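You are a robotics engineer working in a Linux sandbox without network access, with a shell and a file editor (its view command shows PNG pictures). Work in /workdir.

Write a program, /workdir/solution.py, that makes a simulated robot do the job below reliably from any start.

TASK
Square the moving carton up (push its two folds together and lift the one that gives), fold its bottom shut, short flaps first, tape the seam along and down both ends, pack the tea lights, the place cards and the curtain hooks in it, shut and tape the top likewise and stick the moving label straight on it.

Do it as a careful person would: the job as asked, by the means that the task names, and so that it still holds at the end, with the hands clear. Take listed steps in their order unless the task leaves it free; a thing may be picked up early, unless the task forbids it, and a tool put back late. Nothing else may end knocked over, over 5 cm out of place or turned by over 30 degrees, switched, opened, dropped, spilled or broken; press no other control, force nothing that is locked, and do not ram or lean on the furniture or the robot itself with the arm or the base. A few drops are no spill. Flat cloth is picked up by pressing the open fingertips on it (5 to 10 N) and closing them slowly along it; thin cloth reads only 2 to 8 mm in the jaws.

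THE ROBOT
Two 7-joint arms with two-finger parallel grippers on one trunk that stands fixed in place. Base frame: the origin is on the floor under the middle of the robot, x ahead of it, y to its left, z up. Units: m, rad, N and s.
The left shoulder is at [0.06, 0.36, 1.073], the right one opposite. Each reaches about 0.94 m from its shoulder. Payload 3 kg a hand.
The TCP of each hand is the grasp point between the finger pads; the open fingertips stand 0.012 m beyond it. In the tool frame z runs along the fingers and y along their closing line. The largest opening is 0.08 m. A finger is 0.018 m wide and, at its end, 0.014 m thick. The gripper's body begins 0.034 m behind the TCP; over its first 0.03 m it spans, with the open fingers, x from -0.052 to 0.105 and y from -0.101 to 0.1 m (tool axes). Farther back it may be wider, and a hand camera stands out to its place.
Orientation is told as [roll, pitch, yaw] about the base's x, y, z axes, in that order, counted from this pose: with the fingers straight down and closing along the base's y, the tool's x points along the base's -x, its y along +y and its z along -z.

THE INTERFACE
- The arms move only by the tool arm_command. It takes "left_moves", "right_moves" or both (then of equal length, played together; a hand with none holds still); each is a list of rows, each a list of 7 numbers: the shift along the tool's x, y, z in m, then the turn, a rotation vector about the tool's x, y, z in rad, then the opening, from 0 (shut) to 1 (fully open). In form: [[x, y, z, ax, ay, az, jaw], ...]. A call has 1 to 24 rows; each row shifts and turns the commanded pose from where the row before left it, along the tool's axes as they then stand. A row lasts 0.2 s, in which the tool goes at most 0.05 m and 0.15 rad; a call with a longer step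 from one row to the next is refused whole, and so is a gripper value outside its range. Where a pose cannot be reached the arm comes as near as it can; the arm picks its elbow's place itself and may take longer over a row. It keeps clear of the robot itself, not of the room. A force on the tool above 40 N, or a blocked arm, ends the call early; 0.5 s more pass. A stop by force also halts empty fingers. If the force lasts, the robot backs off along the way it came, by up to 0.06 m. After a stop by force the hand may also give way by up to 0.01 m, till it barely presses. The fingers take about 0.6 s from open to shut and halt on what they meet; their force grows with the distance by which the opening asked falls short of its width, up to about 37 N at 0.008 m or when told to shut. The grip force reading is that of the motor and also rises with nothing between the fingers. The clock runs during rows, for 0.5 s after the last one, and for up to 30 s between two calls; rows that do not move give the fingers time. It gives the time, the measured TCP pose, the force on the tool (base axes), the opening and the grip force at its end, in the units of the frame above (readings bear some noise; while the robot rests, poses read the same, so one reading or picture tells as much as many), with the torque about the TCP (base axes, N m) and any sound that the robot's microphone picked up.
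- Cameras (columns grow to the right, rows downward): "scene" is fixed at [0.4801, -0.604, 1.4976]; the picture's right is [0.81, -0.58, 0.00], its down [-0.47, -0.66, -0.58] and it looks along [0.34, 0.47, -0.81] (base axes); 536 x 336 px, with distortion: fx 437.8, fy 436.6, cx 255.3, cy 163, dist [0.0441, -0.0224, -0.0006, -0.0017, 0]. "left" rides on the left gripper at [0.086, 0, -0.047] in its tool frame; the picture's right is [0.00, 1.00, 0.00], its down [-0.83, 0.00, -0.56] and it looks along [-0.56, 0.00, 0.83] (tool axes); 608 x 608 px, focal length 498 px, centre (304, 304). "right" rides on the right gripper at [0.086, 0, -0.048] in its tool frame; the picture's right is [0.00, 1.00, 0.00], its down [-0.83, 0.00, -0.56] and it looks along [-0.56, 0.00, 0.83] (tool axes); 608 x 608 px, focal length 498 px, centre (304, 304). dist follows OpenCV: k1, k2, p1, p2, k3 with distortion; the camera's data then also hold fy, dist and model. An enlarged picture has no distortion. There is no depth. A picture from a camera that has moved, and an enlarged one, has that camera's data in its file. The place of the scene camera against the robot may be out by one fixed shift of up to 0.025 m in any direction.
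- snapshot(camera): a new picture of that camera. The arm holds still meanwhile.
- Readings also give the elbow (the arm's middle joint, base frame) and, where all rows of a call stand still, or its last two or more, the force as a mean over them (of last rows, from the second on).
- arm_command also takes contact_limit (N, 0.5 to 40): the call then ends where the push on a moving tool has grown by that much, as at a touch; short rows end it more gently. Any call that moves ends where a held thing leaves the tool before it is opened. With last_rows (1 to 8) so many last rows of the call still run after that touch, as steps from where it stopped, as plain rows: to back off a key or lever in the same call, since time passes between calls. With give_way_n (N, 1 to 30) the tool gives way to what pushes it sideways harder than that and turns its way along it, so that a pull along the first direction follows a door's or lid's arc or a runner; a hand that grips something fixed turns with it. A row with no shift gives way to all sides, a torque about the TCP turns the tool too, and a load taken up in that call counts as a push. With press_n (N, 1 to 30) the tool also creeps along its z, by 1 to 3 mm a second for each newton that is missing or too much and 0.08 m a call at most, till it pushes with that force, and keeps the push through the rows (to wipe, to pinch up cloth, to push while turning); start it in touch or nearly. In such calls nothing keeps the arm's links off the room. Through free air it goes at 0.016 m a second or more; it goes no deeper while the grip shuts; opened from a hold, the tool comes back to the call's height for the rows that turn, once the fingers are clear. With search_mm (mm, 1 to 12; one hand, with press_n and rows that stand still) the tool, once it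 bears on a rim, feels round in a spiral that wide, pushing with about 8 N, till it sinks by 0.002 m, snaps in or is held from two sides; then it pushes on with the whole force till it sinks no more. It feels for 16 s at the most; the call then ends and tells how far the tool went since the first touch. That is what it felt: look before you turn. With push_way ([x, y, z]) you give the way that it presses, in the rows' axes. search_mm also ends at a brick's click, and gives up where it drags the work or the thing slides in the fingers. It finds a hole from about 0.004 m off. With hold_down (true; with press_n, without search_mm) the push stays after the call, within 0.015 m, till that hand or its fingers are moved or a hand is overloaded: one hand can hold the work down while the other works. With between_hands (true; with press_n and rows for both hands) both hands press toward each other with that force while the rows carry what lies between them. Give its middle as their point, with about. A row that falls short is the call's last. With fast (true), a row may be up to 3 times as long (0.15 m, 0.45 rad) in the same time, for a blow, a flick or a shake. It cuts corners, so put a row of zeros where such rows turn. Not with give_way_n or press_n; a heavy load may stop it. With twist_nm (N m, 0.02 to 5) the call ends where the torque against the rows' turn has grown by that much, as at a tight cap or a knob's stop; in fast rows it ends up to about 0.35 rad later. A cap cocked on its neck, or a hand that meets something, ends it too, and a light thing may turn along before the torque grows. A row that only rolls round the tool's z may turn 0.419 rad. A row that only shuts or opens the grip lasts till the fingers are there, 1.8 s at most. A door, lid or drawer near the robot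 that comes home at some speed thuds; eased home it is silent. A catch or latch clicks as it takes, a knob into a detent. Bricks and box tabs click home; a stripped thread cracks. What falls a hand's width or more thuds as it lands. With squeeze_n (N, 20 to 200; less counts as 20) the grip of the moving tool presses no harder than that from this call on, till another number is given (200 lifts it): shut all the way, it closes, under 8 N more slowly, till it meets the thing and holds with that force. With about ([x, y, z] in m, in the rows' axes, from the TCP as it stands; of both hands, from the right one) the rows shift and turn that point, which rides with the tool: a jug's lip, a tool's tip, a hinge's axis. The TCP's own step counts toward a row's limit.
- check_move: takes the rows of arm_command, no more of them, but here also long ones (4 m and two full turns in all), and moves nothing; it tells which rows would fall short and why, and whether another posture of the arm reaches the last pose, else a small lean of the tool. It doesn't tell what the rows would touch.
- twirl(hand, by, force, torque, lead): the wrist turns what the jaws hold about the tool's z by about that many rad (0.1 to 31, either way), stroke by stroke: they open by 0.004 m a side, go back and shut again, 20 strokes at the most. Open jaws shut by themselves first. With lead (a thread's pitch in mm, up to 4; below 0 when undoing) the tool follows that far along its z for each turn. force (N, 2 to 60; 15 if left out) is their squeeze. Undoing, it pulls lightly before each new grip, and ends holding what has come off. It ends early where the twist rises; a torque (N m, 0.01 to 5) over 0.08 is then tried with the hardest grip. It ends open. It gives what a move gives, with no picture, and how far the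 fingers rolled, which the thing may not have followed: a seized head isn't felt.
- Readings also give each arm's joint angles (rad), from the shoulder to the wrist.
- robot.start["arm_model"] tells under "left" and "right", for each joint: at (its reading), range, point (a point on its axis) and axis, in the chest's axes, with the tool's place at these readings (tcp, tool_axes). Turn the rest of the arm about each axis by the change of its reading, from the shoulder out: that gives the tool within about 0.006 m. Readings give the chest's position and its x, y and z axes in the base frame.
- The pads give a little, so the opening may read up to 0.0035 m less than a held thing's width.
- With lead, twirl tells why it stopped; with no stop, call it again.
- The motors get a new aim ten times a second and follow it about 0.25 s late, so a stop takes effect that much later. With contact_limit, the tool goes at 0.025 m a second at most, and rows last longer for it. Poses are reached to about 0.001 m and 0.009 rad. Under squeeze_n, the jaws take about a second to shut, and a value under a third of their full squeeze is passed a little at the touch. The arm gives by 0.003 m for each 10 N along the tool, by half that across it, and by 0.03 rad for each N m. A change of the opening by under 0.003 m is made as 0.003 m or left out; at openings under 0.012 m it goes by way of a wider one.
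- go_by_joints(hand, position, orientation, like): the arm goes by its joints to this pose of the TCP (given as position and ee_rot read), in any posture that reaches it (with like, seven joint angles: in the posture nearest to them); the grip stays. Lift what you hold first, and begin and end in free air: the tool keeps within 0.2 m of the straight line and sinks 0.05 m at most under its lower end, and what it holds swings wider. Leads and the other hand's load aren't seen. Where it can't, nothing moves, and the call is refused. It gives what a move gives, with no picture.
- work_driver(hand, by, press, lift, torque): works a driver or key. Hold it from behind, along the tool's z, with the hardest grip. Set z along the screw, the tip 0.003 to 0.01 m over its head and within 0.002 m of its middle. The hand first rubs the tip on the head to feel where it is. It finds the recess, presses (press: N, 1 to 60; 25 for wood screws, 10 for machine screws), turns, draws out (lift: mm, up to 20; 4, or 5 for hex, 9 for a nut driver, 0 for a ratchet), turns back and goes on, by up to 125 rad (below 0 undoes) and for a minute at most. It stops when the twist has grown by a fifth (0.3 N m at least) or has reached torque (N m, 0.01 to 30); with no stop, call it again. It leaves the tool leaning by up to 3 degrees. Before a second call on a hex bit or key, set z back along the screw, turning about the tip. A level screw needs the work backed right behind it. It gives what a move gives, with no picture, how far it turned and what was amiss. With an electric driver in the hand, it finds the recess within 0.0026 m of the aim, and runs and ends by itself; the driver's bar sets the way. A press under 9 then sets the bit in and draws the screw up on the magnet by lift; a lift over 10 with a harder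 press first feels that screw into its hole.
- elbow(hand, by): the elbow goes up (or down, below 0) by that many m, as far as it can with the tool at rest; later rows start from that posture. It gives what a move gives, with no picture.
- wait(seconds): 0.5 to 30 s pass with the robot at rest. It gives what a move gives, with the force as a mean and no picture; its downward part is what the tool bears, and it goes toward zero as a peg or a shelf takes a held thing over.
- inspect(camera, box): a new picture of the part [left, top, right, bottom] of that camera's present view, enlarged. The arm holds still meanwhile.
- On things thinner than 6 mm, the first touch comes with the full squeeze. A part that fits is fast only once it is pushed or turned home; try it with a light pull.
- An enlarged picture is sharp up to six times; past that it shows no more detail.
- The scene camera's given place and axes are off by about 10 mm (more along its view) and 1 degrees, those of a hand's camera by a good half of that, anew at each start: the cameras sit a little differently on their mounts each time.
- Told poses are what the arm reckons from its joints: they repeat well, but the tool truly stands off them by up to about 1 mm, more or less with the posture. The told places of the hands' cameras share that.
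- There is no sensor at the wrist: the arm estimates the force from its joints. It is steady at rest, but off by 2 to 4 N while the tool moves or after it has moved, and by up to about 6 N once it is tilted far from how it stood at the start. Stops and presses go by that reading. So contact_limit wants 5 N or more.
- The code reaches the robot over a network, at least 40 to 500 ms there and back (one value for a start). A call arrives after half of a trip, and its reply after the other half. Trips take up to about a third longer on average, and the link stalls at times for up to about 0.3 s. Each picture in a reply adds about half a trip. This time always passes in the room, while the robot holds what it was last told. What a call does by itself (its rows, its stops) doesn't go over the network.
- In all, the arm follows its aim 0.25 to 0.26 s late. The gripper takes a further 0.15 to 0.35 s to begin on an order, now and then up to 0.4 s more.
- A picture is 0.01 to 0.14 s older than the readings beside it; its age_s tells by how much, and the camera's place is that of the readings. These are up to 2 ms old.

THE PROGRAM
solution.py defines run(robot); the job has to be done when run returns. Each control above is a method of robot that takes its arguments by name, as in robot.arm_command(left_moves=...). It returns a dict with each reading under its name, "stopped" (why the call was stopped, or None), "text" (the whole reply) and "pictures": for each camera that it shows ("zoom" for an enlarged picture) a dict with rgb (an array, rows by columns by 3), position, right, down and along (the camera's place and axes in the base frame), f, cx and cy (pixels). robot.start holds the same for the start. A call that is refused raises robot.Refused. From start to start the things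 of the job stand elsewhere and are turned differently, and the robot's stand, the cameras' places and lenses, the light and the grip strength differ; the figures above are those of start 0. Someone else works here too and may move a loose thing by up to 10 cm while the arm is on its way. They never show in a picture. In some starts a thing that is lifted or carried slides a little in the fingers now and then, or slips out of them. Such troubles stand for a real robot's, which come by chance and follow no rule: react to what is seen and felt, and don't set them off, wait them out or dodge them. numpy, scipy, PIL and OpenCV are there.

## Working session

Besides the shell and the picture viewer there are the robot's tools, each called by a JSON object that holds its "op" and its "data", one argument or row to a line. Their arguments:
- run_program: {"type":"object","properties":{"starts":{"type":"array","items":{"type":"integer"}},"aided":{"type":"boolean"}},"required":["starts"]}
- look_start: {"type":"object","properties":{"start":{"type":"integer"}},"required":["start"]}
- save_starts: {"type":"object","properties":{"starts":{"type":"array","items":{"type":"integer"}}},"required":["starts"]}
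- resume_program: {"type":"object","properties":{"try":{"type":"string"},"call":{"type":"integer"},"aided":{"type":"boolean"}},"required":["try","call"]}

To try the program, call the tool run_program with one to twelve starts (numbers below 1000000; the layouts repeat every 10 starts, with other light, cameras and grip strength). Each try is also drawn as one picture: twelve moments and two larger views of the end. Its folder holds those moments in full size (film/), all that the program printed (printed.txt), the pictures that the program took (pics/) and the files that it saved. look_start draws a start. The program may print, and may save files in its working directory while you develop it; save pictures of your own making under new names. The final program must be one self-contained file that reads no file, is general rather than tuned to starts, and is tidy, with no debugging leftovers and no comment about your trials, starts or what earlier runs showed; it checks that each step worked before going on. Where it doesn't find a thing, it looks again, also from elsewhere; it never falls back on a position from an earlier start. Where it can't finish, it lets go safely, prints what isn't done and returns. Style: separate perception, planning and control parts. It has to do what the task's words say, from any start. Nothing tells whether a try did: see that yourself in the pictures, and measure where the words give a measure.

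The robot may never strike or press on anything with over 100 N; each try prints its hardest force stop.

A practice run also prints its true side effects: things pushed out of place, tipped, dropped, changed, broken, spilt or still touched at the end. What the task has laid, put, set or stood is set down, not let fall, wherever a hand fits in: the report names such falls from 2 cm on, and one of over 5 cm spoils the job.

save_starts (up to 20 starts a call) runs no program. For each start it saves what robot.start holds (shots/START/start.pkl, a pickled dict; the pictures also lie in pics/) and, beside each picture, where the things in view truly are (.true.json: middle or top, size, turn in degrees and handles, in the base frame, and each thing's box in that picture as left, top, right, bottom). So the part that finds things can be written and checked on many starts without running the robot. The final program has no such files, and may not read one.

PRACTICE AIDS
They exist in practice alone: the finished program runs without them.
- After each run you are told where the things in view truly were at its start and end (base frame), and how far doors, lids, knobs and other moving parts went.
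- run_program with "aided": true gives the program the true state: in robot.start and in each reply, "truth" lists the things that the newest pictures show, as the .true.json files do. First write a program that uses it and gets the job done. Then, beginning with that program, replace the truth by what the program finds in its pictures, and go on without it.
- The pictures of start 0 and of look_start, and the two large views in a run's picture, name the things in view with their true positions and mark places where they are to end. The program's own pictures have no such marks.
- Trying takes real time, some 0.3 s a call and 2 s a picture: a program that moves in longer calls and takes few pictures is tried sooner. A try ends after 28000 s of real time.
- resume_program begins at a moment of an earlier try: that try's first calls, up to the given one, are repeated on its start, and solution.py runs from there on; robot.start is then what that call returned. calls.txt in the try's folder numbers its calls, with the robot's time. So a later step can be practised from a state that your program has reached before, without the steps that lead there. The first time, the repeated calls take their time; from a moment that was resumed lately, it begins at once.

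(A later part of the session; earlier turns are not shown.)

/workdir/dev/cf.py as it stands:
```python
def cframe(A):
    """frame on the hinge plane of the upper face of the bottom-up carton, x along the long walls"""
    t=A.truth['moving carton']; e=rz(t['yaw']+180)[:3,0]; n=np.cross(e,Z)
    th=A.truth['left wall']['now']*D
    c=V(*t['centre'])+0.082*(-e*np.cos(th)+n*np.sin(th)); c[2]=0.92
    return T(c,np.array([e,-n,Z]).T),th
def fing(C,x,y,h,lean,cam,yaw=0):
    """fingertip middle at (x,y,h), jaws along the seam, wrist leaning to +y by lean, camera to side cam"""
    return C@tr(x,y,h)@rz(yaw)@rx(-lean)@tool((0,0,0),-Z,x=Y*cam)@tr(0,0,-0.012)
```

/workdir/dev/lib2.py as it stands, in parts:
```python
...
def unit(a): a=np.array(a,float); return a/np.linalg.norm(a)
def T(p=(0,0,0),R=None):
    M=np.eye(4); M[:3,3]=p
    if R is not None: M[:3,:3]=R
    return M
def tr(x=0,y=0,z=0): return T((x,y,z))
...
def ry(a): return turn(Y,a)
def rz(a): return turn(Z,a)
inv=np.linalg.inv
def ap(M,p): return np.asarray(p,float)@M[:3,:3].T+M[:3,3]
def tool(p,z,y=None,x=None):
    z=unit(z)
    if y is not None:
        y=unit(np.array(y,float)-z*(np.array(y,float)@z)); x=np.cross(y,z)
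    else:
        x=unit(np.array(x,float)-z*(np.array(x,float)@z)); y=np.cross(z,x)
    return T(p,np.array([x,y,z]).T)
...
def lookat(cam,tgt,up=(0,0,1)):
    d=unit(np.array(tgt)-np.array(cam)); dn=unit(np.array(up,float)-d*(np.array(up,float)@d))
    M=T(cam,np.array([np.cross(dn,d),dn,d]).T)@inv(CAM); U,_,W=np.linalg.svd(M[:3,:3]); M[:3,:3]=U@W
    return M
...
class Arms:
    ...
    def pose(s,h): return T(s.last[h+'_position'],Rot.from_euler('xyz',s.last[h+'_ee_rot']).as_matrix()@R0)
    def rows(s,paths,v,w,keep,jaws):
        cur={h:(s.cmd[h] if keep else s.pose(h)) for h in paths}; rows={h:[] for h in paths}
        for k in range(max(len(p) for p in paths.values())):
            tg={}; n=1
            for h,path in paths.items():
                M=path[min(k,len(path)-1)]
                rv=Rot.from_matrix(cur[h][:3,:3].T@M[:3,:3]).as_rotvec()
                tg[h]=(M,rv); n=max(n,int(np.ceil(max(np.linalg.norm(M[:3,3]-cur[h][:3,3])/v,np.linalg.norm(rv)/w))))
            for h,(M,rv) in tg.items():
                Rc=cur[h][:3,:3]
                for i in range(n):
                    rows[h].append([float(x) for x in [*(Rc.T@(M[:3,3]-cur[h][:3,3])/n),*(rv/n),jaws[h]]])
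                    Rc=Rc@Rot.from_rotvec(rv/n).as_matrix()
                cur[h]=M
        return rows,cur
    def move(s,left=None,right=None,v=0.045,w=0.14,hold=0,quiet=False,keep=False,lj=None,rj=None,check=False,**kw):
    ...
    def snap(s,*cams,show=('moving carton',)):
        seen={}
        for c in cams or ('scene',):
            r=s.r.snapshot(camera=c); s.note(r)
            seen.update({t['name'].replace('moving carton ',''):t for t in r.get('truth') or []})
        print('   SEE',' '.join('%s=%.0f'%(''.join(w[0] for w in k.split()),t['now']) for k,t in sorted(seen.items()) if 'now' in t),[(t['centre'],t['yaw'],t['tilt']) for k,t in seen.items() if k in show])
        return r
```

```bash
cd /workdir && cat > dev/e3.py <<'EOF'
def run(robot):
    A=Arms(robot); A.snap('right')
    C,th=cframe(A)
    A.move(right=fing(C,0,-0.004,0.07,-27,1),v=0.02,quiet=True)
    A.move(right=fing(C,0,-0.004,-0.001,-27,1),v=0.01,hold=2); A.snap('right')
    C,th=cframe(A)
    Lp=lambda r,b,lean=80: fing(C,0,0.083-r*np.sin(b*D)+0.002*np.cos(b*D),0.002+r*np.cos(b*D)+0.011*np.sin(b*D),lean,1)
    rr=lambda b: 0.074-0.019*min(b,45)/45
    A.move(left=[tr(0,0.08,0.12)@Lp(0.074,0),tr(0,0.02,0)@Lp(0.074,0)],lj=0)
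    for a in (15,30,45):
        A.move(left=[Lp(rr(b),b) for b in (a-15,a-10,a-5,a)],v=0.008,hold=2,keep=True); A.snap('right')
        if A.last['stopped']: return
    A.move(right=[fing(C,0,-0.015,0.03,-27,1),fing(C,0,-0.03,0.10,-27,1)],v=0.02); A.snap('right')
    C,th=cframe(A)
    A.move(left=[Lp(r,b,l) for r,b,l in ((0.055,55,75),(0.055,70,65),(0.055,88,55))],v=0.008,hold=2,keep=True); A.snap('right')
EOF
cat dev/lib2.py dev/cf.py dev/e3.py > solution.py
```

```text
(no output)
```

{"op": "resume_program", "data": {
  "try": "runs/027_start10",
  "call": 91,
  "aided": true
}}

```text
start 10: the program ran to its end; ended at 155 s after 15 calls; force stops 0; side effects: moving carton front bottom is still touched; picture: runs/029_start10/film.png
truly, at the start (base frame, m): moving carton middle [0.738, -0.127, 0.742], turned -94.0 degrees; tea lights middle [0.657, 0.07, 0.77], turned -7.0 degrees; moving carton inside top [0.693, -0.124, 0.823], turned -94.0 degrees; place cards middle [0.636, 0.19, 0.764], turned -93.0 degrees; curtain hooks middle [0.721, 0.186, 0.766], turned -84.0 degrees; moving label middle [0.851, 0.138, 0.824], turned -89.0 degrees; moving carton back bottom flap middle [0.637, -0.281, 0.751], turned to 0.0 degrees (shut 90.0, open 0.0); moving carton back wall middle [0.728, -0.286, 0.751], turned to 178.0 degrees (shut 90.0, open 0.0); moving carton front bottom flap middle [0.647, -0.121, 0.742], turned to 0.0 degrees (shut 90.0, open 0.0); black felt board middle [0.771, 0.147, 0.744], turned -89.0 degrees; moving carton back top flap middle [0.819, -0.292, 0.751], turned to 0.0 degrees (shut 90.0, open 0.0); moving carton left bottom flap middle [0.652, -0.091, 0.748], turned to 0.0 degrees (shut 90.0, open 0.0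); moving carton left wall middle [0.74, -0.097, 0.748], turned to 2.0 degrees (shut 90.0, open 0.0); red tape gun middle [0.749, -0.506, 0.769], turned -11.0 degrees; moving carton front top flap middle [0.829, -0.132, 0.742], turned to 0.0 degrees (shut 90.0, open 0.0); moving carton left top flap middle [0.827, -0.102, 0.748], turned to 0.0 degrees (shut 90.0, open 0.0)
truly, at the end (base frame, m): moving carton middle [0.674, -0.198, 0.871], turned 171.0 degrees; tea lights middle [0.643, 0.1, 0.77], turned 42.0 degrees; moving carton inside top [0.661, -0.278, 0.916], turned 171.0 degrees; place cards middle [0.635, 0.191, 0.764], turned -93.0 degrees; curtain hooks middle [0.721, 0.186, 0.766], turned -84.0 degrees; moving label middle [0.851, 0.138, 0.824], turned -89.0 degrees; moving carton front bottom flap middle [0.672, -0.206, 0.962], turned to 12.4 degrees (shut 90.0, open 0.0); moving carton left bottom flap middle [0.732, -0.289, 0.926], turned to 79.0 degrees (shut 90.0, open 0.0); moving carton right bottom flap middle [0.589, -0.267, 0.927], turned to 77.1 degrees (shut 90.0, open 0.0); moving carton back bottom flap middle [0.648, -0.36, 0.963], turned to -1.2 degrees (shut 90.0, open 0.0); moving carton front top flap middle [0.674, -0.197, 0.78], turned to -1.2 degrees (shut 90.0, open 0.0); moving carton left wall middle [0.771, -0.296, 0.871], turned to 89.7 degrees (shut 90.0, open 0.0); moving carton right wall middle [0.55, -0.261, 0.871], turned to 89.7 degrees (shut 90.0, open 0.0); moving carton back wall middle [0.648, -0.359, 0.871], turned to 90.3 degrees (shut 90.0, open 0.0); moving carton left top flap middle [0.771, -0.296, 0.784], turned to -0.0 degrees (shut 90.0, open 0.0); moving carton right top flap middle [0.55, -0.261, 0.784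], turned to -0.0 degrees (shut 90.0, open 0.0)
truly, parts that move: moving carton back bottom flap turns from 90 (shut) to 0 (open) degrees: 0 at the start, -6.7 to 0 on the way, -1.2 at the end; moving carton back wall turns from 90 (shut) to 0 (open) degrees: 178 at the start, 87.8 to 178 on the way, 90.3 at the end; moving carton front bottom flap turns from 90 (shut) to 0 (open) degrees: 0 at the start, -0.9 to 35.8 on the way, 12.4 at the end; moving carton back top flap turns from 90 (shut) to 0 (open) degrees: 0 at the start, 0 to 5.8 on the way, 5.8 at the end; moving carton left bottom flap turns from 90 (shut) to 0 (open) degrees: 0 at the start, 0 to 92.5 on the way, 79 at the end; moving carton left wall turns from 90 (shut) to 0 (open) degrees: 2 at the start, 2 to 92.2 on the way, 89.7 at the end; moving carton front top flap turns from 90 (shut) to 0 (open) degrees: 0 at the start, -1.4 to 0.9 on the way, -1.2 at the end; moving carton left top flap turns from 90 (shut) to 0 (open) degrees: 0 at the start, 0 to 0 on the way, -0 at the end
   SEE bbf=-2 btf=2 bw=90 fbf=-1 ftf=1 lbf=60 ltf=-0 lw=90 rbf=54 rw=90 [([0.705, -0.112, 0.871], 171.0, 90)]
138 r [ 0.692 -0.203  0.933] e [ 1 -1  3] 0.5° F [1.7, 1.5, 6.4] T [-0.2, 0.0, 0.33] g 0.0798
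   SEE bbf=-7 btf=4 bw=88 fbf=-1 ftf=1 lbf=92 ltf=-0 lw=92 rbf=91 rw=92 [([0.687, -0.115, 0.871], 172.0, 90)]
143 l [ 0.692 -0.08   0.999] e [0 1 1] 0.1° F [1.4, -1.3, 1.3] T [0.42, 0.03, -0.32] g 0.0
145 l [ 0.691 -0.116  0.994] e [1 2 2] 0.1° F [0.6, 3.1, 4.8] T [0.25, 0.06, -0.34] g 0.0
   SEE bbf=-6 btf=4 bw=88 fbf=10 ftf=0 lbf=92 ltf=-0 lw=92 rbf=92 rw=92 [([0.687, -0.117, 0.871], 172.0, 90)]
147 l [ 0.689 -0.129  0.986] e [1 2 3] 0.1° F [2.3, 4.9, 10.7] T [0.54, 0.11, -0.37] g 0.0
   SEE bbf=-5 btf=6 bw=88 fbf=22 ftf=-1 lbf=92 ltf=-0 lw=92 rbf=92 rw=92 [([0.687, -0.119, 0.871], 172.0, 90)]
149 l [ 0.688 -0.138  0.975] e [1 2 4] 0.2° F [0.2, 3.0, 10.1] T [0.28, 0.09, -0.2] g 0.0
   SEE bbf=-4 btf=6 bw=88 fbf=36 ftf=-1 lbf=92 ltf=-0 lw=92 rbf=92 rw=92 [([0.687, -0.119, 0.871], 172.0, 90)]
151 r [ 0.673 -0.231  1.029] e [-1  1 -2] 0.1° F [0.8, 2.6, -0.9] T [-0.09, -0.03, 0.1] g 0.08
   SEE bbf=-1 bw=90 fbf=13 ftf=-1 lbf=79 ltf=-0 lw=90 rbf=78 rtf=-0 rw=90 [([0.684, -0.142, 0.871], 171.0, 90)]
154 l [ 0.676 -0.185  0.942] e [-1  0  0] 0.2° F [0.9, 1.0, 2.3] T [0.16, 0.18, -0.29] g 0.0
   SEE bbf=-1 bw=90 fbf=12 ftf=-1 lbf=79 ltf=-0 lw=90 rbf=77 rtf=-0 rw=90 [([0.674, -0.198, 0.871], 171.0, 90)]
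```

```bash
cd /workdir && sed -n 91,110p runs/029_start10/calls.txt | tr '\n' ';'; cat > dev/e3.py <<'EOF'
def run(robot):
    A=Arms(robot); A.snap('right')
    C,th=cframe(A)
    Lp=lambda r,b,lean=80: fing(C,0,0.083-r*np.sin(b*D)+0.002*np.cos(b*D),0.002+r*np.cos(b*D)+0.009*np.sin(b*D),lean,1)
    for r,b,l in ((0.052,60,80),(0.048,75,77),(0.046,85,75)):
        A.move(left=Lp(r,b,l),v=0.008,hold=2); A.snap('right')
    A.move(right=[fing(C,0,-0.015,0.03,-27,1),fing(C,0,-0.03,0.12,-27,1)],v=0.02); A.snap('right')
    C,th=cframe(A)
    Rp=lambda r,b,lean=-80: fing(C,0,-0.083+r*np.sin(b*D)-0.002*np.cos(b*D),0.002+r*np.cos(b*D)+0.009*np.sin(b*D),lean,1)
    A.move(right=[fing(C,0,-0.11,0.12,-50,1),Rp(0.074,-18)],rj=0)
    A.move(right=[Rp(0.074-0.028*b/88,b,-80+b/5) for b in range(0,89,8)],v=0.01,hold=2); A.snap('right')
    A.move(right=[Rp(0.055,55),Rp(0.07,30),fing(C,0,-0.15,0.15,-45,1)],left=[Lp(0.055,55),Lp(0.07,30),fing(C,0,0.15,0.15,45,1)],v=0.02); A.snap('right','left')
EOF
cat dev/lib2.py dev/cf.py dev/e3.py > solution.py
```

```text
91 134.1 s snapshot;92 134.2 s snapshot;93 135.1 s arm_command;94 137.7 s arm_command;95 137.7 s snapshot;96 142.7 s arm_command;97 144.9 s arm_command;98 145.0 s snapshot;99 146.9 s arm_command;100 146.9 s snapshot;101 148.8 s arm_command;102 148.9 s snapshot;103 150.7 s arm_command;104 150.8 s snapshot;105 154.4 s arm_command;106 154.5 s snapshot;
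```

{"op": "resume_program", "data": {
  "try": "runs/029_start10",
  "call": 102,
  "aided": true
}}

```text
start 10: the program crashed; ended at 149 s after 1 calls; force stops 0; side effects: moving carton left bottom is still touched; moving carton back bottom is still touched; moving carton right bottom is still touched; moving carton front bottom is still touched; picture: runs/030_start10/film.png
truly, at the start (base frame, m): moving carton middle [0.738, -0.127, 0.742], turned -94.0 degrees; tea lights middle [0.657, 0.07, 0.77], turned -7.0 degrees; moving carton inside top [0.693, -0.124, 0.823], turned -94.0 degrees; place cards middle [0.636, 0.19, 0.764], turned -93.0 degrees; curtain hooks middle [0.721, 0.186, 0.766], turned -84.0 degrees; moving label middle [0.851, 0.138, 0.824], turned -89.0 degrees; moving carton back bottom flap middle [0.637, -0.281, 0.751], turned to 0.0 degrees (shut 90.0, open 0.0); moving carton back wall middle [0.728, -0.286, 0.751], turned to 178.0 degrees (shut 90.0, open 0.0); moving carton front bottom flap middle [0.647, -0.121, 0.742], turned to 0.0 degrees (shut 90.0, open 0.0); black felt board middle [0.771, 0.147, 0.744], turned -89.0 degrees; moving carton back top flap middle [0.819, -0.292, 0.751], turned to 0.0 degrees (shut 90.0, open 0.0); moving carton left bottom flap middle [0.652, -0.091, 0.748], turned to 0.0 degrees (shut 90.0, open 0.0); moving carton left wall middle [0.74, -0.097, 0.748], turned to 2.0 degrees (shut 90.0, open 0.0); red tape gun middle [0.749, -0.506, 0.769], turned -11.0 degrees; moving carton front top flap middle [0.829, -0.132, 0.742], turned to 0.0 degrees (shut 90.0, open 0.0); moving carton left top flap middle [0.827, -0.102, 0.748], turned to 0.0 degrees (shut 90.0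, open 0.0)
truly, at the end (base frame, m): moving carton middle [0.687, -0.119, 0.871], turned 172.0 degrees; tea lights middle [0.643, 0.1, 0.77], turned 42.0 degrees; place cards middle [0.635, 0.191, 0.764], turned -93.0 degrees; curtain hooks middle [0.721, 0.186, 0.766], turned -84.0 degrees; moving label middle [0.851, 0.138, 0.824], turned -89.0 degrees; moving carton front bottom flap middle [0.684, -0.143, 0.955], turned to 35.9 degrees (shut 90.0, open 0.0); moving carton back bottom flap middle [0.669, -0.285, 0.962], turned to -4.4 degrees (shut 90.0, open 0.0); moving carton front top flap middle [0.687, -0.118, 0.78], turned to -1.3 degrees (shut 90.0, open 0.0); moving carton right top flap middle [0.568, -0.184, 0.784], turned to -0.0 degrees (shut 90.0, open 0.0); red tape gun middle [0.749, -0.506, 0.769], turned -11.0 degrees; black felt board middle [0.771, 0.147, 0.744], turned -89.0 degrees; label feeder middle [0.877, 0.138, 0.786], turned -89.0 degrees; carton leaflet middle [1.077, -0.267, 0.873], turned -102.0 degrees
truly, parts that move: moving carton back bottom flap turns from 90 (shut) to 0 (open) degrees: 0 at the start, -6.7 to 0 on the way, -4.4 at the end; moving carton back wall turns from 90 (shut) to 0 (open) degrees: 178 at the start, 87.8 to 178 on the way, 88 at the end; moving carton front bottom flap turns from 90 (shut) to 0 (open) degrees: 0 at the start, -0.9 to 35.9 on the way, 35.9 at the end; moving carton back top flap turns from 90 (shut) to 0 (open) degrees: 0 at the start, 0 to 5.8 on the way, 5.8 at the end; moving carton left bottom flap turns from 90 (shut) to 0 (open) degrees: 0 at the start, 0 to 92.5 on the way, 92.4 at the end; moving carton left wall turns from 90 (shut) to 0 (open) degrees: 2 at the start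, 2 to 2 on the way, 2 at the end; moving carton front top flap turns from 90 (shut) to 0 (open) degrees: 0 at the start, -1.4 to 0.9 on the way, -1.3 at the end; moving carton left top flap turns from 90 (shut) to 0 (open) degrees: 0 at the start, 0 to 0 on the way, -0 at the end
   SEE bbf=-4 bw=88 fbf=36 ftf=-1 lbf=92 ltf=-0 [([0.687, -0.119, 0.871], 172.0, 90)]
Traceback (most recent call last):
  File "solution.py", line 105, in run
    C,th=cframe(A)
         ~~~~~~^^^
  File "solution.py", line 97, in cframe
    th=A.truth['left wall']['now']*D
       ~~~~~~~^^^^^^^^^^^^^
KeyError: 'left wall'
```

```bash
cd /workdir && python3 - <<'EOF'
s=open('dev/cf.py').read()
s=s.replace("th=A.truth['left wall']['now']*D","th=(A.truth['left wall']['now'] if 'left wall' in A.truth else 180-A.truth['back wall']['now'] if 'back wall' in A.truth else 90)*D")
open('dev/cf.py','w').write(s)
EOF
cat dev/lib2.py dev/cf.py dev/e3.py > solution.py
```

```text
(no output)
```

{"op": "resume_program", "data": {
  "try": "runs/029_start10",
  "call": 102,
  "aided": true
}}

```text
start 10: the program ran to its end; ended at 167 s after 15 calls; force stops 0; side effects: none; picture: runs/031_start10/film.png
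truly, at the start (base frame, m): moving carton middle [0.738, -0.127, 0.742], turned -94.0 degrees; tea lights middle [0.657, 0.07, 0.77], turned -7.0 degrees; moving carton inside top [0.693, -0.124, 0.823], turned -94.0 degrees; place cards middle [0.636, 0.19, 0.764], turned -93.0 degrees; curtain hooks middle [0.721, 0.186, 0.766], turned -84.0 degrees; moving label middle [0.851, 0.138, 0.824], turned -89.0 degrees; moving carton back bottom flap middle [0.637, -0.281, 0.751], turned to 0.0 degrees (shut 90.0, open 0.0); moving carton back wall middle [0.728, -0.286, 0.751], turned to 178.0 degrees (shut 90.0, open 0.0); moving carton front bottom flap middle [0.647, -0.121, 0.742], turned to 0.0 degrees (shut 90.0, open 0.0); black felt board middle [0.771, 0.147, 0.744], turned -89.0 degrees; moving carton back top flap middle [0.819, -0.292, 0.751], turned to 0.0 degrees (shut 90.0, open 0.0); moving carton left bottom flap middle [0.652, -0.091, 0.748], turned to 0.0 degrees (shut 90.0, open 0.0); moving carton left wall middle [0.74, -0.097, 0.748], turned to 2.0 degrees (shut 90.0, open 0.0); red tape gun middle [0.749, -0.506, 0.769], turned -11.0 degrees; moving carton front top flap middle [0.829, -0.132, 0.742], turned to 0.0 degrees (shut 90.0, open 0.0); moving carton left top flap middle [0.827, -0.102, 0.748], turned to 0.0 degrees (shut 90.0, open 0.0)
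truly, at the end (base frame, m): moving carton middle [0.664, -0.169, 0.871], turned 171.0 degrees; tea lights middle [0.643, 0.1, 0.77], turned 42.0 degrees; place cards middle [0.635, 0.191, 0.764], turned -93.0 degrees; curtain hooks middle [0.721, 0.186, 0.766], turned -84.0 degrees; moving label middle [0.851, 0.138, 0.824], turned -89.0 degrees; moving carton back bottom flap middle [0.644, -0.304, 0.953], turned to 40.8 degrees (shut 90.0, open 0.0); moving carton front bottom flap middle [0.661, -0.194, 0.954], turned to 38.4 degrees (shut 90.0, open 0.0); moving carton back wall middle [0.64, -0.331, 0.871], turned to 90.0 degrees (shut 90.0, open 0.0); moving carton left bottom flap middle [0.723, -0.26, 0.921], turned to 86.4 degrees (shut 90.0, open 0.0); moving carton right bottom flap middle [0.582, -0.239, 0.921], turned to 86.1 degrees (shut 90.0, open 0.0); moving carton left wall middle [0.763, -0.266, 0.871], turned to 90.0 degrees (shut 90.0, open 0.0); moving carton right wall middle [0.542, -0.233, 0.871], turned to 90.0 degrees (shut 90.0, open 0.0); moving carton back top flap middle [0.64, -0.33, 0.78], turned to 1.0 degrees (shut 90.0, open 0.0); moving carton front top flap middle [0.665, -0.168, 0.78], turned to -1.4 degrees (shut 90.0, open 0.0); moving carton left top flap middle [0.763, -0.266, 0.784], turned to -0.0 degrees (shut 90.0, open 0.0); moving carton right top flap middle [0.542, -0.233, 0.784], turned to -0.0 degrees (shut 90.0, open 0.0)
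truly, parts that move: moving carton back bottom flap turns from 90 (shut) to 0 (open) degrees: 0 at the start, -4.6 to 85.6 on the way, 40.8 at the end; moving carton back wall turns from 90 (shut) to 0 (open) degrees: 178 at the start, 87.7 to 178 on the way, 90 at the end; moving carton front bottom flap turns from 90 (shut) to 0 (open) degrees: 0 at the start, 0 to 75.6 on the way, 38.4 at the end; moving carton back top flap turns from 90 (shut) to 0 (open) degrees: 0 at the start, 0 to 3.8 on the way, 1 at the end; moving carton left bottom flap turns from 90 (shut) to 0 (open) degrees: 0 at the start, 0 to 94.4 on the way, 86.4 at the end; moving carton left wall turns from 90 (shut) to 0 (open) degrees: 2 at the start, 2 to 92.3 on the way, 90 at the end; moving carton front top flap turns from 90 (shut) to 0 (open) degrees: 0 at the start, -9.1 to 0 on the way, -1.4 at the end; moving carton left top flap turns from 90 (shut) to 0 (open) degrees: 0 at the start, 0 to 0 on the way, -0 at the end
   SEE bbf=-4 fbf=36 ftf=-1 rtf=-0 [([0.687, -0.119, 0.871], 172.0, 90)]
151 l [ 0.682 -0.15   0.956] e [ 0  0 -2] 0.2° F [2.9, 3.4, 7.4] T [0.33, 0.19, -0.39] g 0.0
   SEE bbf=-4 fbf=63 ftf=-1 rtf=-0 [([0.687, -0.119, 0.871], 172.0, 90)]
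152 l [ 0.683 -0.152  0.948] e [0 0 2] 0.3° F [1.4, 3.8, 9.7] T [0.21, 0.13, -0.33] g 0.0
   SEE bbf=-4 bw=88 fbf=74 ftf=-1 lbf=92 rbf=92 rtf=-0 [([0.687, -0.119, 0.871], 172.0, 90)]
154 l [ 0.684 -0.15   0.945] e [2 2 7] 0.5° F [1.3, 5.9, 25.2] T [0.18, 0.21, -0.37] g 0.0
   SEE bbf=-5 bw=88 fbf=76 ftf=-2 lbf=94 rbf=94 rtf=-0 [([0.687, -0.12, 0.871], 172.0, 90)]
156 r [ 0.671 -0.233  1.051] e [0 2 1] 0.6° F [1.2, -0.3, 0.3] T [0.12, 0.03, 0.23] g 0.08
   SEE bbf=-1 btf=4 bw=88 fbf=57 ftf=-9 lbf=86 lw=92 rbf=89 rtf=-0 rw=92 [([0.672, -0.151, 0.871], 170.0, 90)]
159 r [ 0.64  -0.35   0.991] e [-1  0 -1] 0.4° F [3.1, -0.2, 1.0] T [0.12, -0.08, 0.47] g 0.0
163 r [ 0.653 -0.279  0.94 ] e [1 0 2] 0.3° F [3.3, 1.3, 9.4] T [-0.09, 0.05, 0.51] g 0.0
   SEE bbf=86 fbf=55 ftf=-9 lbf=90 rbf=89 rtf=-0 [([0.672, -0.152, 0.871], 170.0, 90)]
167 l [ 0.687 -0.079  1.072] e [-1 -3 -6] 0.3° F [1.3, 0.0, 0.3] T [0.04, 0.05, -0.27] g 0.0
167 r [ 0.634 -0.389  1.077] e [ 1 -1 -2] 0.2° F [2.2, 2.0, 0.4] T [0.0, 0.0, 0.29] g 0.0
   SEE bbf=41 btf=1 bw=90 fbf=38 ftf=-1 lbf=86 lw=90 rbf=86 rtf=-0 rw=90 [([0.664, -0.169, 0.871], 171.0, 90)]
```

```bash
cd /workdir && ls runs/016_start0/pics runs/015_start0/pics | tr '\n' ' '; sed -n '/^def run/,$p' runs/015_start0/solution.py; python3 dev/show.py 600 2 016 -2 -1; tail -3 runs/031_start10/calls.txt
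```

```text
runs/015_start0/pics: 007_left.json 007_left.png 010_left.json 010_left.png 014_left.json 014_left.png 018_left.json 018_left.png  runs/016_start0/pics: 019_left.json 019_left.png 023_left.json 023_left.png 029_left.json 029_left.png 034_left.json 034_left.png def run(robot):
    A=Arms(robot)
    print(A.last['right_grasp_force'])
    A.move(left=lookat((0.72,-0.15,0.84),(0.76,-0.5,0.78)),quiet=True)
    for k in range(7):
        A.move(right=tr(0,0,0.004 if k<3 else 0.008)@A.cmd['right'],v=0.002,hold=3,keep=True)
        if k%2==0: A.snap('left',show=('red tape gun',))
    print(A.last['right_grasp_force'])
/workdir/runs/016_start0 (1200, 600)
115 166.6 s arm_command
116 166.7 s snapshot
117 166.8 s snapshot
```

View /workdir/v/a.png

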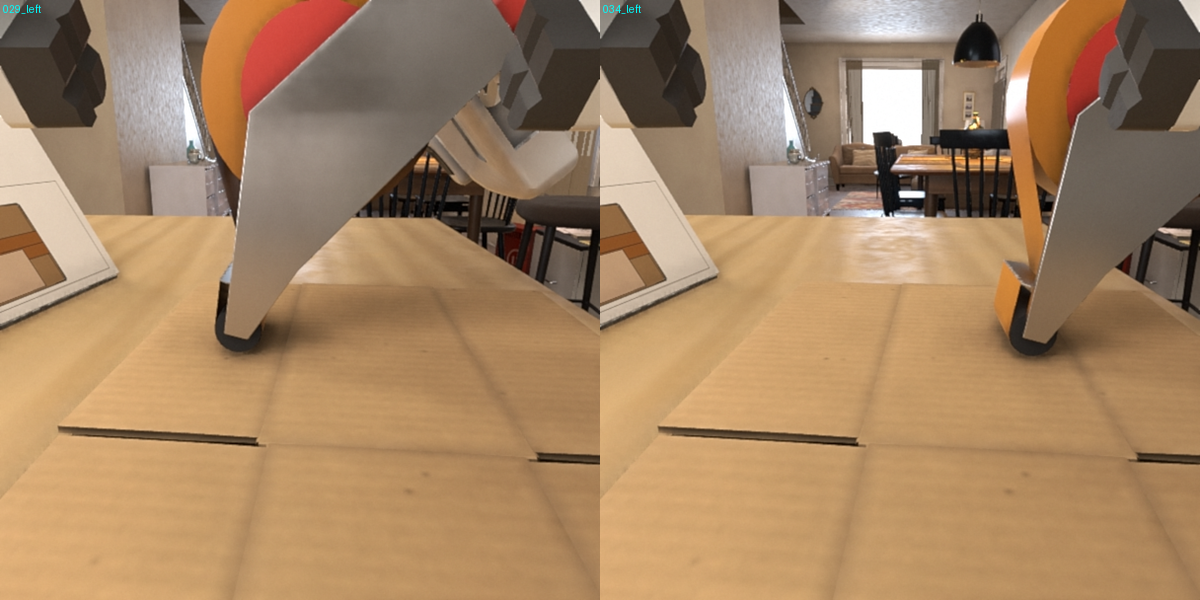

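```bash
cd /workdir && cat >> dev/cf.py <<'EOF'
def gunpose(roller,psi,s):
    s=unit(s); w=np.cross(Z,s); hd=s*np.cos((psi-9.5)*D)+Z*np.sin((psi-9.5)*D)
    v=-hd; return T(roller,np.array([np.cross(v,w),v,w]).T)
GRIP=tool((-0.04,-0.19,0.0),-Z,x=-Y)
EOF
cat > dev/e3.py <<'EOF'
def run(robot):
    A=Arms(robot); A.snap('left')
    C,th=cframe(A)
    G=tr(0.654,-0.504,0.769)@rz(-11-90)@tr(0.04,0.238,0)
    g=G@GRIP
    A.move(right=[tr(0,0,0.25)@g,tr(0,0,0.05)@g],rj=0.8,quiet=True); A.move(right=g,v=0.02,quiet=True); A.move(rj=0,hold=4)
    A.move(right=tr(0,0,0.03)@g,v=0.004,hold=2); A.snap('right',show=('red tape gun',))
    A.move(right=tr(0,0,0.3)@g,v=0.02,hold=2); A.snap('right',show=('red tape gun',))
    print(A.truth['red tape gun'], ap(A.pose('right')@inv(GRIP),(-0.04,-0.238,0)))
    H=lambda h: C@tool((-0.075,0,h+0.012),-Z,x=-X)
    A.move(left=[H(0.13),H(0.075)],lj=0.7,quiet=True)
    A.move(left=H(0.04),lj=0.5,v=0.01,quiet=True); A.move(left=H(0.002),lj=0.35,v=0.01,hold=2); A.snap('left')
    C,th=cframe(A); s=-C[:3,0]
    gp=lambda x,h,psi: gunpose(ap(C,(x,0,h)),psi,s)@GRIP
    A.move(right=[tr(0,-0.2,0)@gp(0.15,0.05,40),tr(0,-0.1,0)@gp(0.15,0.05,97),gp(0.145,0.05,97),gp(0.14,-0.04,97)],w=0.1,v=0.03); A.snap('left','right','scene',show=('red tape gun','moving carton'))
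    print(A.truth['red tape gun'], ap(A.pose('right')@inv(GRIP),(-0.04,-0.238,0)))
EOF
cat dev/lib2.py dev/cf.py dev/e3.py > solution.py
```

```text
(no output)
```

{"op": "resume_program", "data": {
  "try": "runs/031_start10",
  "call": 117,
  "aided": true
}}

```text
start 10: the program ran to its end; ended at 198 s after 17 calls; force stops 1, the hardest at 41 N; side effects: tape gun is still touched; picture: runs/032_start10/film.png
truly, at the start (base frame, m): moving carton middle [0.738, -0.127, 0.742], turned -94.0 degrees; tea lights middle [0.657, 0.07, 0.77], turned -7.0 degrees; moving carton inside top [0.693, -0.124, 0.823], turned -94.0 degrees; place cards middle [0.636, 0.19, 0.764], turned -93.0 degrees; curtain hooks middle [0.721, 0.186, 0.766], turned -84.0 degrees; moving label middle [0.851, 0.138, 0.824], turned -89.0 degrees; moving carton back bottom flap middle [0.637, -0.281, 0.751], turned to 0.0 degrees (shut 90.0, open 0.0); moving carton back wall middle [0.728, -0.286, 0.751], turned to 178.0 degrees (shut 90.0, open 0.0); moving carton front bottom flap middle [0.647, -0.121, 0.742], turned to 0.0 degrees (shut 90.0, open 0.0); black felt board middle [0.771, 0.147, 0.744], turned -89.0 degrees; moving carton back top flap middle [0.819, -0.292, 0.751], turned to 0.0 degrees (shut 90.0, open 0.0); moving carton left bottom flap middle [0.652, -0.091, 0.748], turned to 0.0 degrees (shut 90.0, open 0.0); moving carton left wall middle [0.74, -0.097, 0.748], turned to 2.0 degrees (shut 90.0, open 0.0); red tape gun middle [0.749, -0.506, 0.769], turned -11.0 degrees; moving carton front top flap middle [0.829, -0.132, 0.742], turned to 0.0 degrees (shut 90.0, open 0.0); moving carton left top flap middle [0.827, -0.102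, 0.748], turned to 0.0 degrees (shut 90.0, open 0.0)
truly, at the end (base frame, m): moving carton middle [0.656, -0.186, 0.871], turned 176.0 degrees; tea lights middle [0.643, 0.1, 0.77], turned 42.0 degrees; moving carton inside top [0.65, -0.268, 0.916], turned 176.0 degrees; place cards middle [0.635, 0.191, 0.764], turned -93.0 degrees; curtain hooks middle [0.721, 0.186, 0.766], turned -84.0 degrees; moving label middle [0.851, 0.138, 0.824], turned -89.0 degrees; moving carton right bottom flap middle [0.579, -0.263, 0.921], turned to 86.1 degrees (shut 90.0, open 0.0); red tape gun middle [0.84, -0.28, 1.025], turned 6.0 degrees; moving carton front bottom flap middle [0.654, -0.212, 0.954], turned to 39.5 degrees (shut 90.0, open 0.0); moving carton back bottom flap middle [0.646, -0.324, 0.953], turned to 39.7 degrees (shut 90.0, open 0.0); moving carton right wall middle [0.538, -0.26, 0.871], turned to 89.9 degrees (shut 90.0, open 0.0); moving carton left bottom flap middle [0.721, -0.273, 0.921], turned to 86.1 degrees (shut 90.0, open 0.0); moving carton back wall middle [0.644, -0.35, 0.871], turned to 90.1 degrees (shut 90.0, open 0.0); moving carton left wall middle [0.761, -0.276, 0.871], turned to 89.9 degrees (shut 90.0, open 0.0); moving carton right top flap middle [0.538, -0.26, 0.784], turned to -0.0 degrees (shut 90.0, open 0.0); moving carton front top flap middle [0.656, -0.185, 0.78], turned to -2.5 degrees (shut 90.0, open 0.0)
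truly, parts that move: moving carton back bottom flap turns from 90 (shut) to 0 (open) degrees: 0 at the start, -4.6 to 85.6 on the way, 39.7 at the end; moving carton back wall turns from 90 (shut) to 0 (open) degrees: 178 at the start, 90 to 178 on the way, 90.1 at the end; moving carton front bottom flap turns from 90 (shut) to 0 (open) degrees: 0 at the start, 0 to 75.6 on the way, 39.5 at the end; moving carton back top flap turns from 90 (shut) to 0 (open) degrees: 0 at the start, 0 to 3.4 on the way, 1.4 at the end; moving carton left bottom flap turns from 90 (shut) to 0 (open) degrees: 0 at the start, 0 to 86.4 on the way, 86.1 at the end; moving carton left wall turns from 90 (shut) to 0 (open) degrees: 2 at the start, 2 to 90 on the way, 89.9 at the end; moving carton front top flap turns from 90 (shut) to 0 (open) degrees: 0 at the start, -9.1 to 0 on the way, -2.5 at the end; moving carton left top flap turns from 90 (shut) to 0 (open) degrees: 0 at the start, 0 to 0 on the way, -0 at the end
   SEE bbf=41 fbf=38 ftf=-1 lw=90 rtf=-0 rw=90 [([0.664, -0.169, 0.871], 171.0, 90)]
176 r [ 0.701 -0.513  0.77 ] e [0 0 0] 0.3° F [0.4, -0.1, 1.0] T [0.2, 0.1, 0.1] g 0.0219
178 r [ 0.701 -0.513  0.799] e [0 0 0] 0.2° F [0.3, -0.2, -5.2] T [-0.02, 0.12, 0.05] g 0.0219
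   SEE bbf=41 fbf=38 ftf=-1 lw=90 rtf=-0 rw=90 [([0.749, -0.505, 0.797], -11.0, 0)]
182 r [ 0.701 -0.512  1.069] e [0 1 0] 0.4° F [1.5, 0.2, -1.7] T [0.03, 0.35, 0.07] g 0.0219
   SEE bbf=41 btf=1 bw=90 fbf=38 ftf=-1 ltf=-0 lw=90 rtf=-0 rw=90 [([0.748, -0.503, 1.067], -11.0, 0)]
{'name': 'red tape gun', 'centre': [0.748, -0.503, 1.067], 'size': [0.307, 0.125, 0.058], 'yaw': -11.0, 'tilt': 0, 'foot_top_z': [1.038, 1.097], 'handles': [[0.653, -0.503, 1.068]]} [ 0.654 -0.503  1.069]
186 l [ 0.58  -0.231  1.062] e [ 3  7 55] 3.6° F [-0.6, -0.4, 0.5] T [0.02, -0.16, 0.04] g 0.0558 q [ 0.9  1.  -0.   0.5  0.   1.6  0.6]
188 l [ 0.577 -0.24   0.992] e [ 0 -1 20] 1.2° F [-2.9, 2.5, 29.4] T [-0.16, 0.28, -0.21] g 0.0363
   NOTE ['stopped in row 3 (left hand): the force on the tool passed its limit at 41 N (the readings are from after the stop); the commanded']
189 l [ 0.577 -0.241  0.991] e [ 0 -3 57] 1.4° F [-1.6, -0.3, 3.7] T [0.02, -0.2, -0.11] g 0.0282
   SEE bbf=41 bw=90 fbf=42 ftf=-2 lbf=86 lw=90 rbf=86 rtf=-0 rw=90 [([0.657, -0.184, 0.871], 175.0, 90)]
198 r [ 0.821 -0.28   1.069] e [ 0  1 -2] 0.3° F [0.7, 0.7, -3.3] T [0.2, -0.18, 0.39] g 0.0219
   SEE bbf=40 bw=90 fbf=40 ftf=-2 lbf=86 lw=90 rbf=86 rtf=-0 rw=90 [([0.656, -0.186, 0.871], 176.0, 90), ([0.84, -0.28, 1.025], 6.0, 90)]
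{'name': 'red tape gun', 'centre': [0.84, -0.28, 1.025], 'size': [0.307, 0.125, 0.058], 'yaw': 6.0, 'tilt': 90, 'foot_top_z': [0.869, 1.181], 'handles': [[0.819, -0.278, 1.118]]} [ 0.819 -0.28   1.117]
```

```bash
cd /workdir && sed -n 117,135p runs/032_start10/calls.txt | tr '\n' ';'; python3 - <<'EOF'
s=open('dev/lib2.py').read()
# per-waypoint jaw values: (pose, jaw) tuples are interpolated
s=s.replace("""                M=path[min(k,len(path)-1)]
""","""                M=path[min(k,len(path)-1)]; j0[h]=jaws[h]
                if isinstance(M,tuple): M,jaws[h]=M
""").replace("tg={}; n=1","tg={}; n=1; j0={}").replace("*(rv/n),jaws[h]]])","*(rv/n),j0[h]+(jaws[h]-j0[h])*(i+1)/n]])")
open('dev/lib2.py','w').write(s)
EOF
cat > dev/e3.py <<'EOF'
def run(robot):
    A=Arms(robot); A.snap('left')
    C,th=cframe(A)
    H=lambda h: C@tr(-0.08,0,h+0.004)@ry(-25)@tool((0,0,0.012),-Z,x=-X)
    A.move(left=[tr(0,0.08,0)@H(0.11),H(0.09),H(0.06)],lj=1,quiet=True)
    A.move(left=[(H(0.004+0.067*np.cos(b*D)),(0.083-0.067*np.sin(b*D))*2/0.08) for b in range(42,95,8)],v=0.005,hold=2); A.snap('left')
    C,th=cframe(A); s=-C[:3,0]
    gp=lambda x,h,psi: gunpose(ap(C,(x,0,h)),psi,s)@GRIP
    A.move(right=[tr(0,-0.2,0)@gp(0.15,0.05,40),tr(0,-0.1,0)@gp(0.15,0.05,97),gp(0.145,0.05,97),gp(0.135,-0.04,97)],w=0.1,v=0.03,hold=3); A.snap('right',show=('red tape gun','moving carton'))
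    for x in (0.128,0.125,0.122,0.119):
        A.move(right=gp(x,-0.04,97),v=0.003,hold=3,keep=True)
    A.snap('right','left',show=('red tape gun','moving carton'))
    for h in (-0.025,-0.008):
        A.move(right=gp(0.119,h,97),v=0.003,hold=3,keep=True)
    A.snap('right','left',show=('red tape gun','moving carton'))
    print([t for k,t in A.truth.items() if 'tape' in k])
EOF
cat dev/lib2.py dev/cf.py dev/e3.py > solution.py
```

```text
117 166.8 s snapshot;118 167.0 s snapshot;119 171.4 s arm_command;120 173.3 s arm_command;121 175.5 s arm_command;122 178.1 s arm_command;123 178.2 s snapshot;124 182.1 s arm_command;125 182.2 s snapshot;126 185.6 s arm_command;127 188.2 s arm_command;128 189.2 s arm_command;129 189.3 s snapshot;130 194.7 s arm_command;131 197.5 s arm_command;132 197.6 s snapshot;133 197.8 s snapshot;134 197.9 s snapshot;
```

{"op": "resume_program", "data": {
  "try": "runs/032_start10",
  "call": 125,
  "aided": true
}}

```text
start 10: the program ran to its end; ended at 210 s after 17 calls; force stops 0; side effects: moving carton back bottom is still touched; moving carton front bottom is still touched; tape gun is still touched; picture: runs/033_start10/film.png
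truly, at the start (base frame, m): moving carton middle [0.738, -0.127, 0.742], turned -94.0 degrees; tea lights middle [0.657, 0.07, 0.77], turned -7.0 degrees; moving carton inside top [0.693, -0.124, 0.823], turned -94.0 degrees; place cards middle [0.636, 0.19, 0.764], turned -93.0 degrees; curtain hooks middle [0.721, 0.186, 0.766], turned -84.0 degrees; moving label middle [0.851, 0.138, 0.824], turned -89.0 degrees; moving carton back bottom flap middle [0.637, -0.281, 0.751], turned to 0.0 degrees (shut 90.0, open 0.0); moving carton back wall middle [0.728, -0.286, 0.751], turned to 178.0 degrees (shut 90.0, open 0.0); moving carton front bottom flap middle [0.647, -0.121, 0.742], turned to 0.0 degrees (shut 90.0, open 0.0); black felt board middle [0.771, 0.147, 0.744], turned -89.0 degrees; moving carton back top flap middle [0.819, -0.292, 0.751], turned to 0.0 degrees (shut 90.0, open 0.0); moving carton left bottom flap middle [0.652, -0.091, 0.748], turned to 0.0 degrees (shut 90.0, open 0.0); moving carton left wall middle [0.74, -0.097, 0.748], turned to 2.0 degrees (shut 90.0, open 0.0); red tape gun middle [0.749, -0.506, 0.769], turned -11.0 degrees; moving carton front top flap middle [0.829, -0.132, 0.742], turned to 0.0 degrees (shut 90.0, open 0.0); moving carton left top flap middle [0.827, -0.102, 0.748], turned to 0.0 degrees (shut 90.0, open 0.0)
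truly, at the end (base frame, m): moving carton middle [0.664, -0.169, 0.871], turned 172.0 degrees; tea lights middle [0.643, 0.1, 0.77], turned 42.0 degrees; moving carton inside top [0.652, -0.25, 0.916], turned 172.0 degrees; place cards middle [0.635, 0.191, 0.764], turned -93.0 degrees; curtain hooks middle [0.721, 0.186, 0.766], turned -84.0 degrees; moving label middle [0.851, 0.138, 0.824], turned -89.0 degrees; moving carton right bottom flap middle [0.582, -0.24, 0.919], turned to 89.4 degrees (shut 90.0, open 0.0); red tape gun middle [0.821, -0.272, 1.059], turned 1.0 degrees; moving carton right wall middle [0.541, -0.234, 0.871], turned to 89.9 degrees (shut 90.0, open 0.0); moving carton front bottom flap middle [0.658, -0.209, 0.925], turned to 85.7 degrees (shut 90.0, open 0.0); moving carton back bottom flap middle [0.646, -0.291, 0.925], turned to 85.5 degrees (shut 90.0, open 0.0); moving carton left bottom flap middle [0.722, -0.26, 0.919], turned to 89.4 degrees (shut 90.0, open 0.0); moving carton right top flap middle [0.541, -0.234, 0.784], turned to -0.0 degrees (shut 90.0, open 0.0); moving carton front top flap middle [0.664, -0.168, 0.78], turned to -0.8 degrees (shut 90.0, open 0.0); moving carton left wall middle [0.763, -0.266, 0.871], turned to 89.9 degrees (shut 90.0, open 0.0); moving carton left top flap middle [0.763, -0.266, 0.784], turned to -0.0 degrees (shut 90.0, open 0.0)
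truly, parts that move: moving carton back bottom flap turns from 90 (shut) to 0 (open) degrees: 0 at the start, 0 to 85.5 on the way, 85.5 at the end; moving carton back wall turns from 90 (shut) to 0 (open) degrees: 178 at the start, 90 to 178 on the way, 90.1 at the end; moving carton front bottom flap turns from 90 (shut) to 0 (open) degrees: 0 at the start, 0 to 85.7 on the way, 85.7 at the end; moving carton back top flap turns from 90 (shut) to 0 (open) degrees: 0 at the start, 0 to 1.1 on the way, 0.9 at the end; moving carton left bottom flap turns from 90 (shut) to 0 (open) degrees: 0 at the start, 0 to 89.4 on the way, 89.4 at the end; moving carton left wall turns from 90 (shut) to 0 (open) degrees: 2 at the start, 2 to 90 on the way, 89.9 at the end; moving carton front top flap turns from 90 (shut) to 0 (open) degrees: 0 at the start, -1.4 to 0 on the way, -0.8 at the end; moving carton left top flap turns from 90 (shut) to 0 (open) degrees: 0 at the start, 0 to 0 on the way, -0 at the end
   SEE bbf=41 btf=1 bw=90 fbf=38 ftf=-1 ltf=-0 lw=90 rbf=86 rtf=-0 rw=90 [([0.664, -0.169, 0.871], 171.0, 90)]
190 l [ 0.567 -0.238  0.945] e [ 0 -1  6] 0.6° F [-2.3, -0.8, 10.3] T [-0.02, -0.2, -0.03] g 0.0323
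   SEE bbf=84 btf=1 bw=90 fbf=85 ftf=-1 lbf=89 rbf=89 rtf=-0 rw=90 [([0.664, -0.169, 0.871], 172.0, 90)]
199 r [ 0.817 -0.273  1.071] e [0 0 0] 0.3° F [2.0, 1.2, -0.9] T [-0.04, 0.05, 0.4] g 0.0219
   SEE bbf=85 fbf=86 ftf=-1 lbf=89 ltf=-0 lw=90 rbf=89 rtf=-0 rw=90 [([0.664, -0.169, 0.871], 172.0, 90), ([0.836, -0.274, 1.027], -1.0, 90)]
201 r [ 0.811 -0.273  1.071] e [ 0  0 -1] 0.4° F [2.0, 0.7, -2.7] T [0.09, -0.06, 0.46] g 0.0219
202 r [ 0.808 -0.272  1.071] e [0 0 0] 0.3° F [2.1, 1.4, -2.2] T [0.11, 0.0, 0.39] g 0.0219
204 r [ 0.805 -0.272  1.071] e [ 0  0 -1] 0.3° F [2.9, 0.9, -2.6] T [0.02, -0.12, 0.49] g 0.0219
205 r [ 0.802 -0.271  1.071] e [ 0  0 -1] 0.3° F [3.0, 0.5, -3.0] T [0.13, -0.09, 0.56] g 0.0219
   SEE bbf=86 fbf=86 ftf=-1 lbf=89 ltf=-0 lw=90 rbf=89 rtf=-0 rw=90 [([0.664, -0.169, 0.871], 172.0, 90), ([0.821, -0.272, 1.027], -1.0, 90)]
208 r [ 0.801 -0.271  1.086] e [ 0  0 -1] 0.2° F [2.1, 0.2, -4.6] T [0.39, -0.08, 0.45] g 0.0219
210 r [ 0.801 -0.271  1.103] e [ 0  0 -1] 0.2° F [4.1, -0.5, -4.4] T [0.36, 0.01, 0.68] g 0.0219
   SEE bbf=86 fbf=86 ftf=-1 lbf=89 ltf=-0 lw=90 rbf=89 rtf=-0 rw=90 [([0.664, -0.169, 0.871], 172.0, 90), ([0.821, -0.272, 1.059], 1.0, 90)]
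[{'name': 'red tape gun', 'centre': [0.821, -0.272, 1.059], 'size': [0.307, 0.125, 0.058], 'yaw': 1.0, 'tilt': 90, 'foot_top_z': [0.903, 1.216], 'handles': [[0.799, -0.27, 1.152]]}]
```

```bash
cd /workdir && python3 dev/show.py 600 2 last -4 -3 -2 -1; sed -n 125,145p runs/033_start10/calls.txt | tr '\n' ';'
```

```text
/workdir/runs/033_start10 (1200, 1200)
125 182.2 s snapshot;126 182.3 s snapshot;127 186.1 s arm_command;128 189.9 s arm_command;129 190.0 s snapshot;130 195.4 s arm_command;131 198.8 s arm_command;132 198.9 s snapshot;133 200.7 s arm_command;134 202.3 s arm_command;135 203.9 s arm_command;136 205.3 s arm_command;137 205.4 s snapshot;138 205.5 s snapshot;139 207.8 s arm_command;140 210.2 s arm_command;141 210.3 s snapshot;142 210.4 s snapshot;
```

View /workdir/v/a.png

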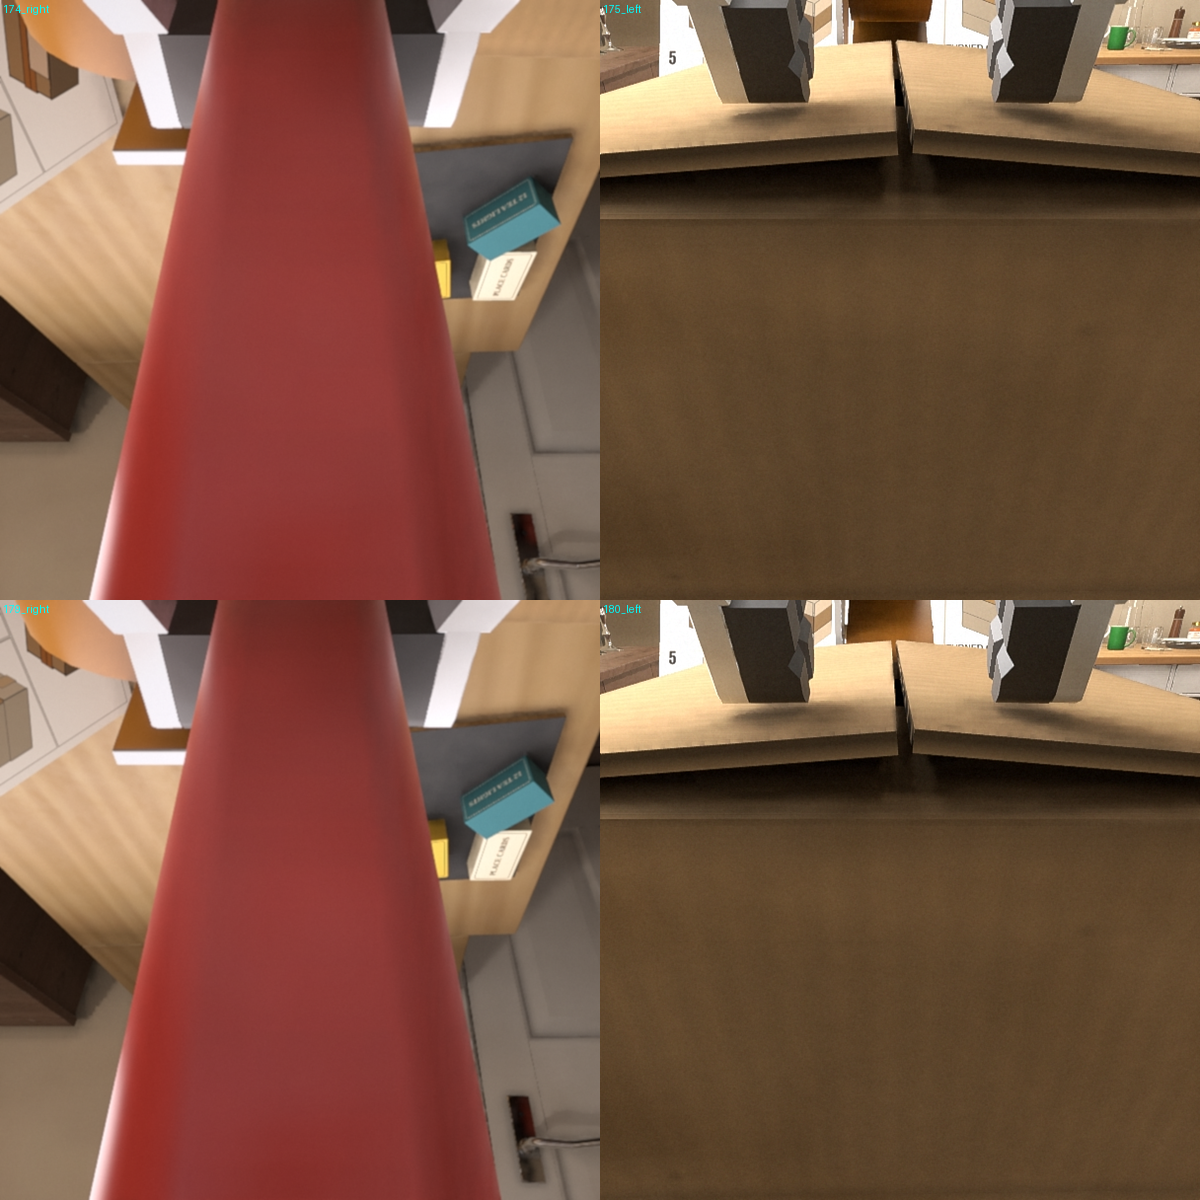

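```bash
cd /workdir && cat > dev/e3.py <<'EOF'
def run(robot):
    A=Arms(robot); A.snap('left')
    C,th=cframe(A); s=-C[:3,0]
    A.move(left=tr(0,0,-0.01)@A.pose('left'),v=0.003,hold=3)
    gp=lambda x,h,psi: gunpose(ap(C,(x,0,h)),psi,s)@GRIP
    S=('red tape gun','moving carton')
    for x in (0.116,0.112,0.108):
        A.move(right=gp(x,-0.04,97),v=0.003,hold=3)
    A.snap('left',show=S)
    for x,h in ((0.108,-0.025),(0.108,-0.005),(0.108,0.008),(0.10,0.012),(0.08,0.012),(0.06,0.012)):
        A.move(right=gp(x,h,97),v=0.003,hold=3,keep=True); A.snap('left',show=S)
    A.move(left=tr(-0.05,0.1,0.12)@A.pose('left'),v=0.02); A.snap('left')
    A.move(left=lookat((0.80,-0.05,1.02),(0.75,-0.26,0.92))); A.snap('left')
    print([t for k,t in A.truth.items() if 'tape' in k])
EOF
cat dev/lib2.py dev/cf.py dev/e3.py > solution.py
```

```text
(no output)
```

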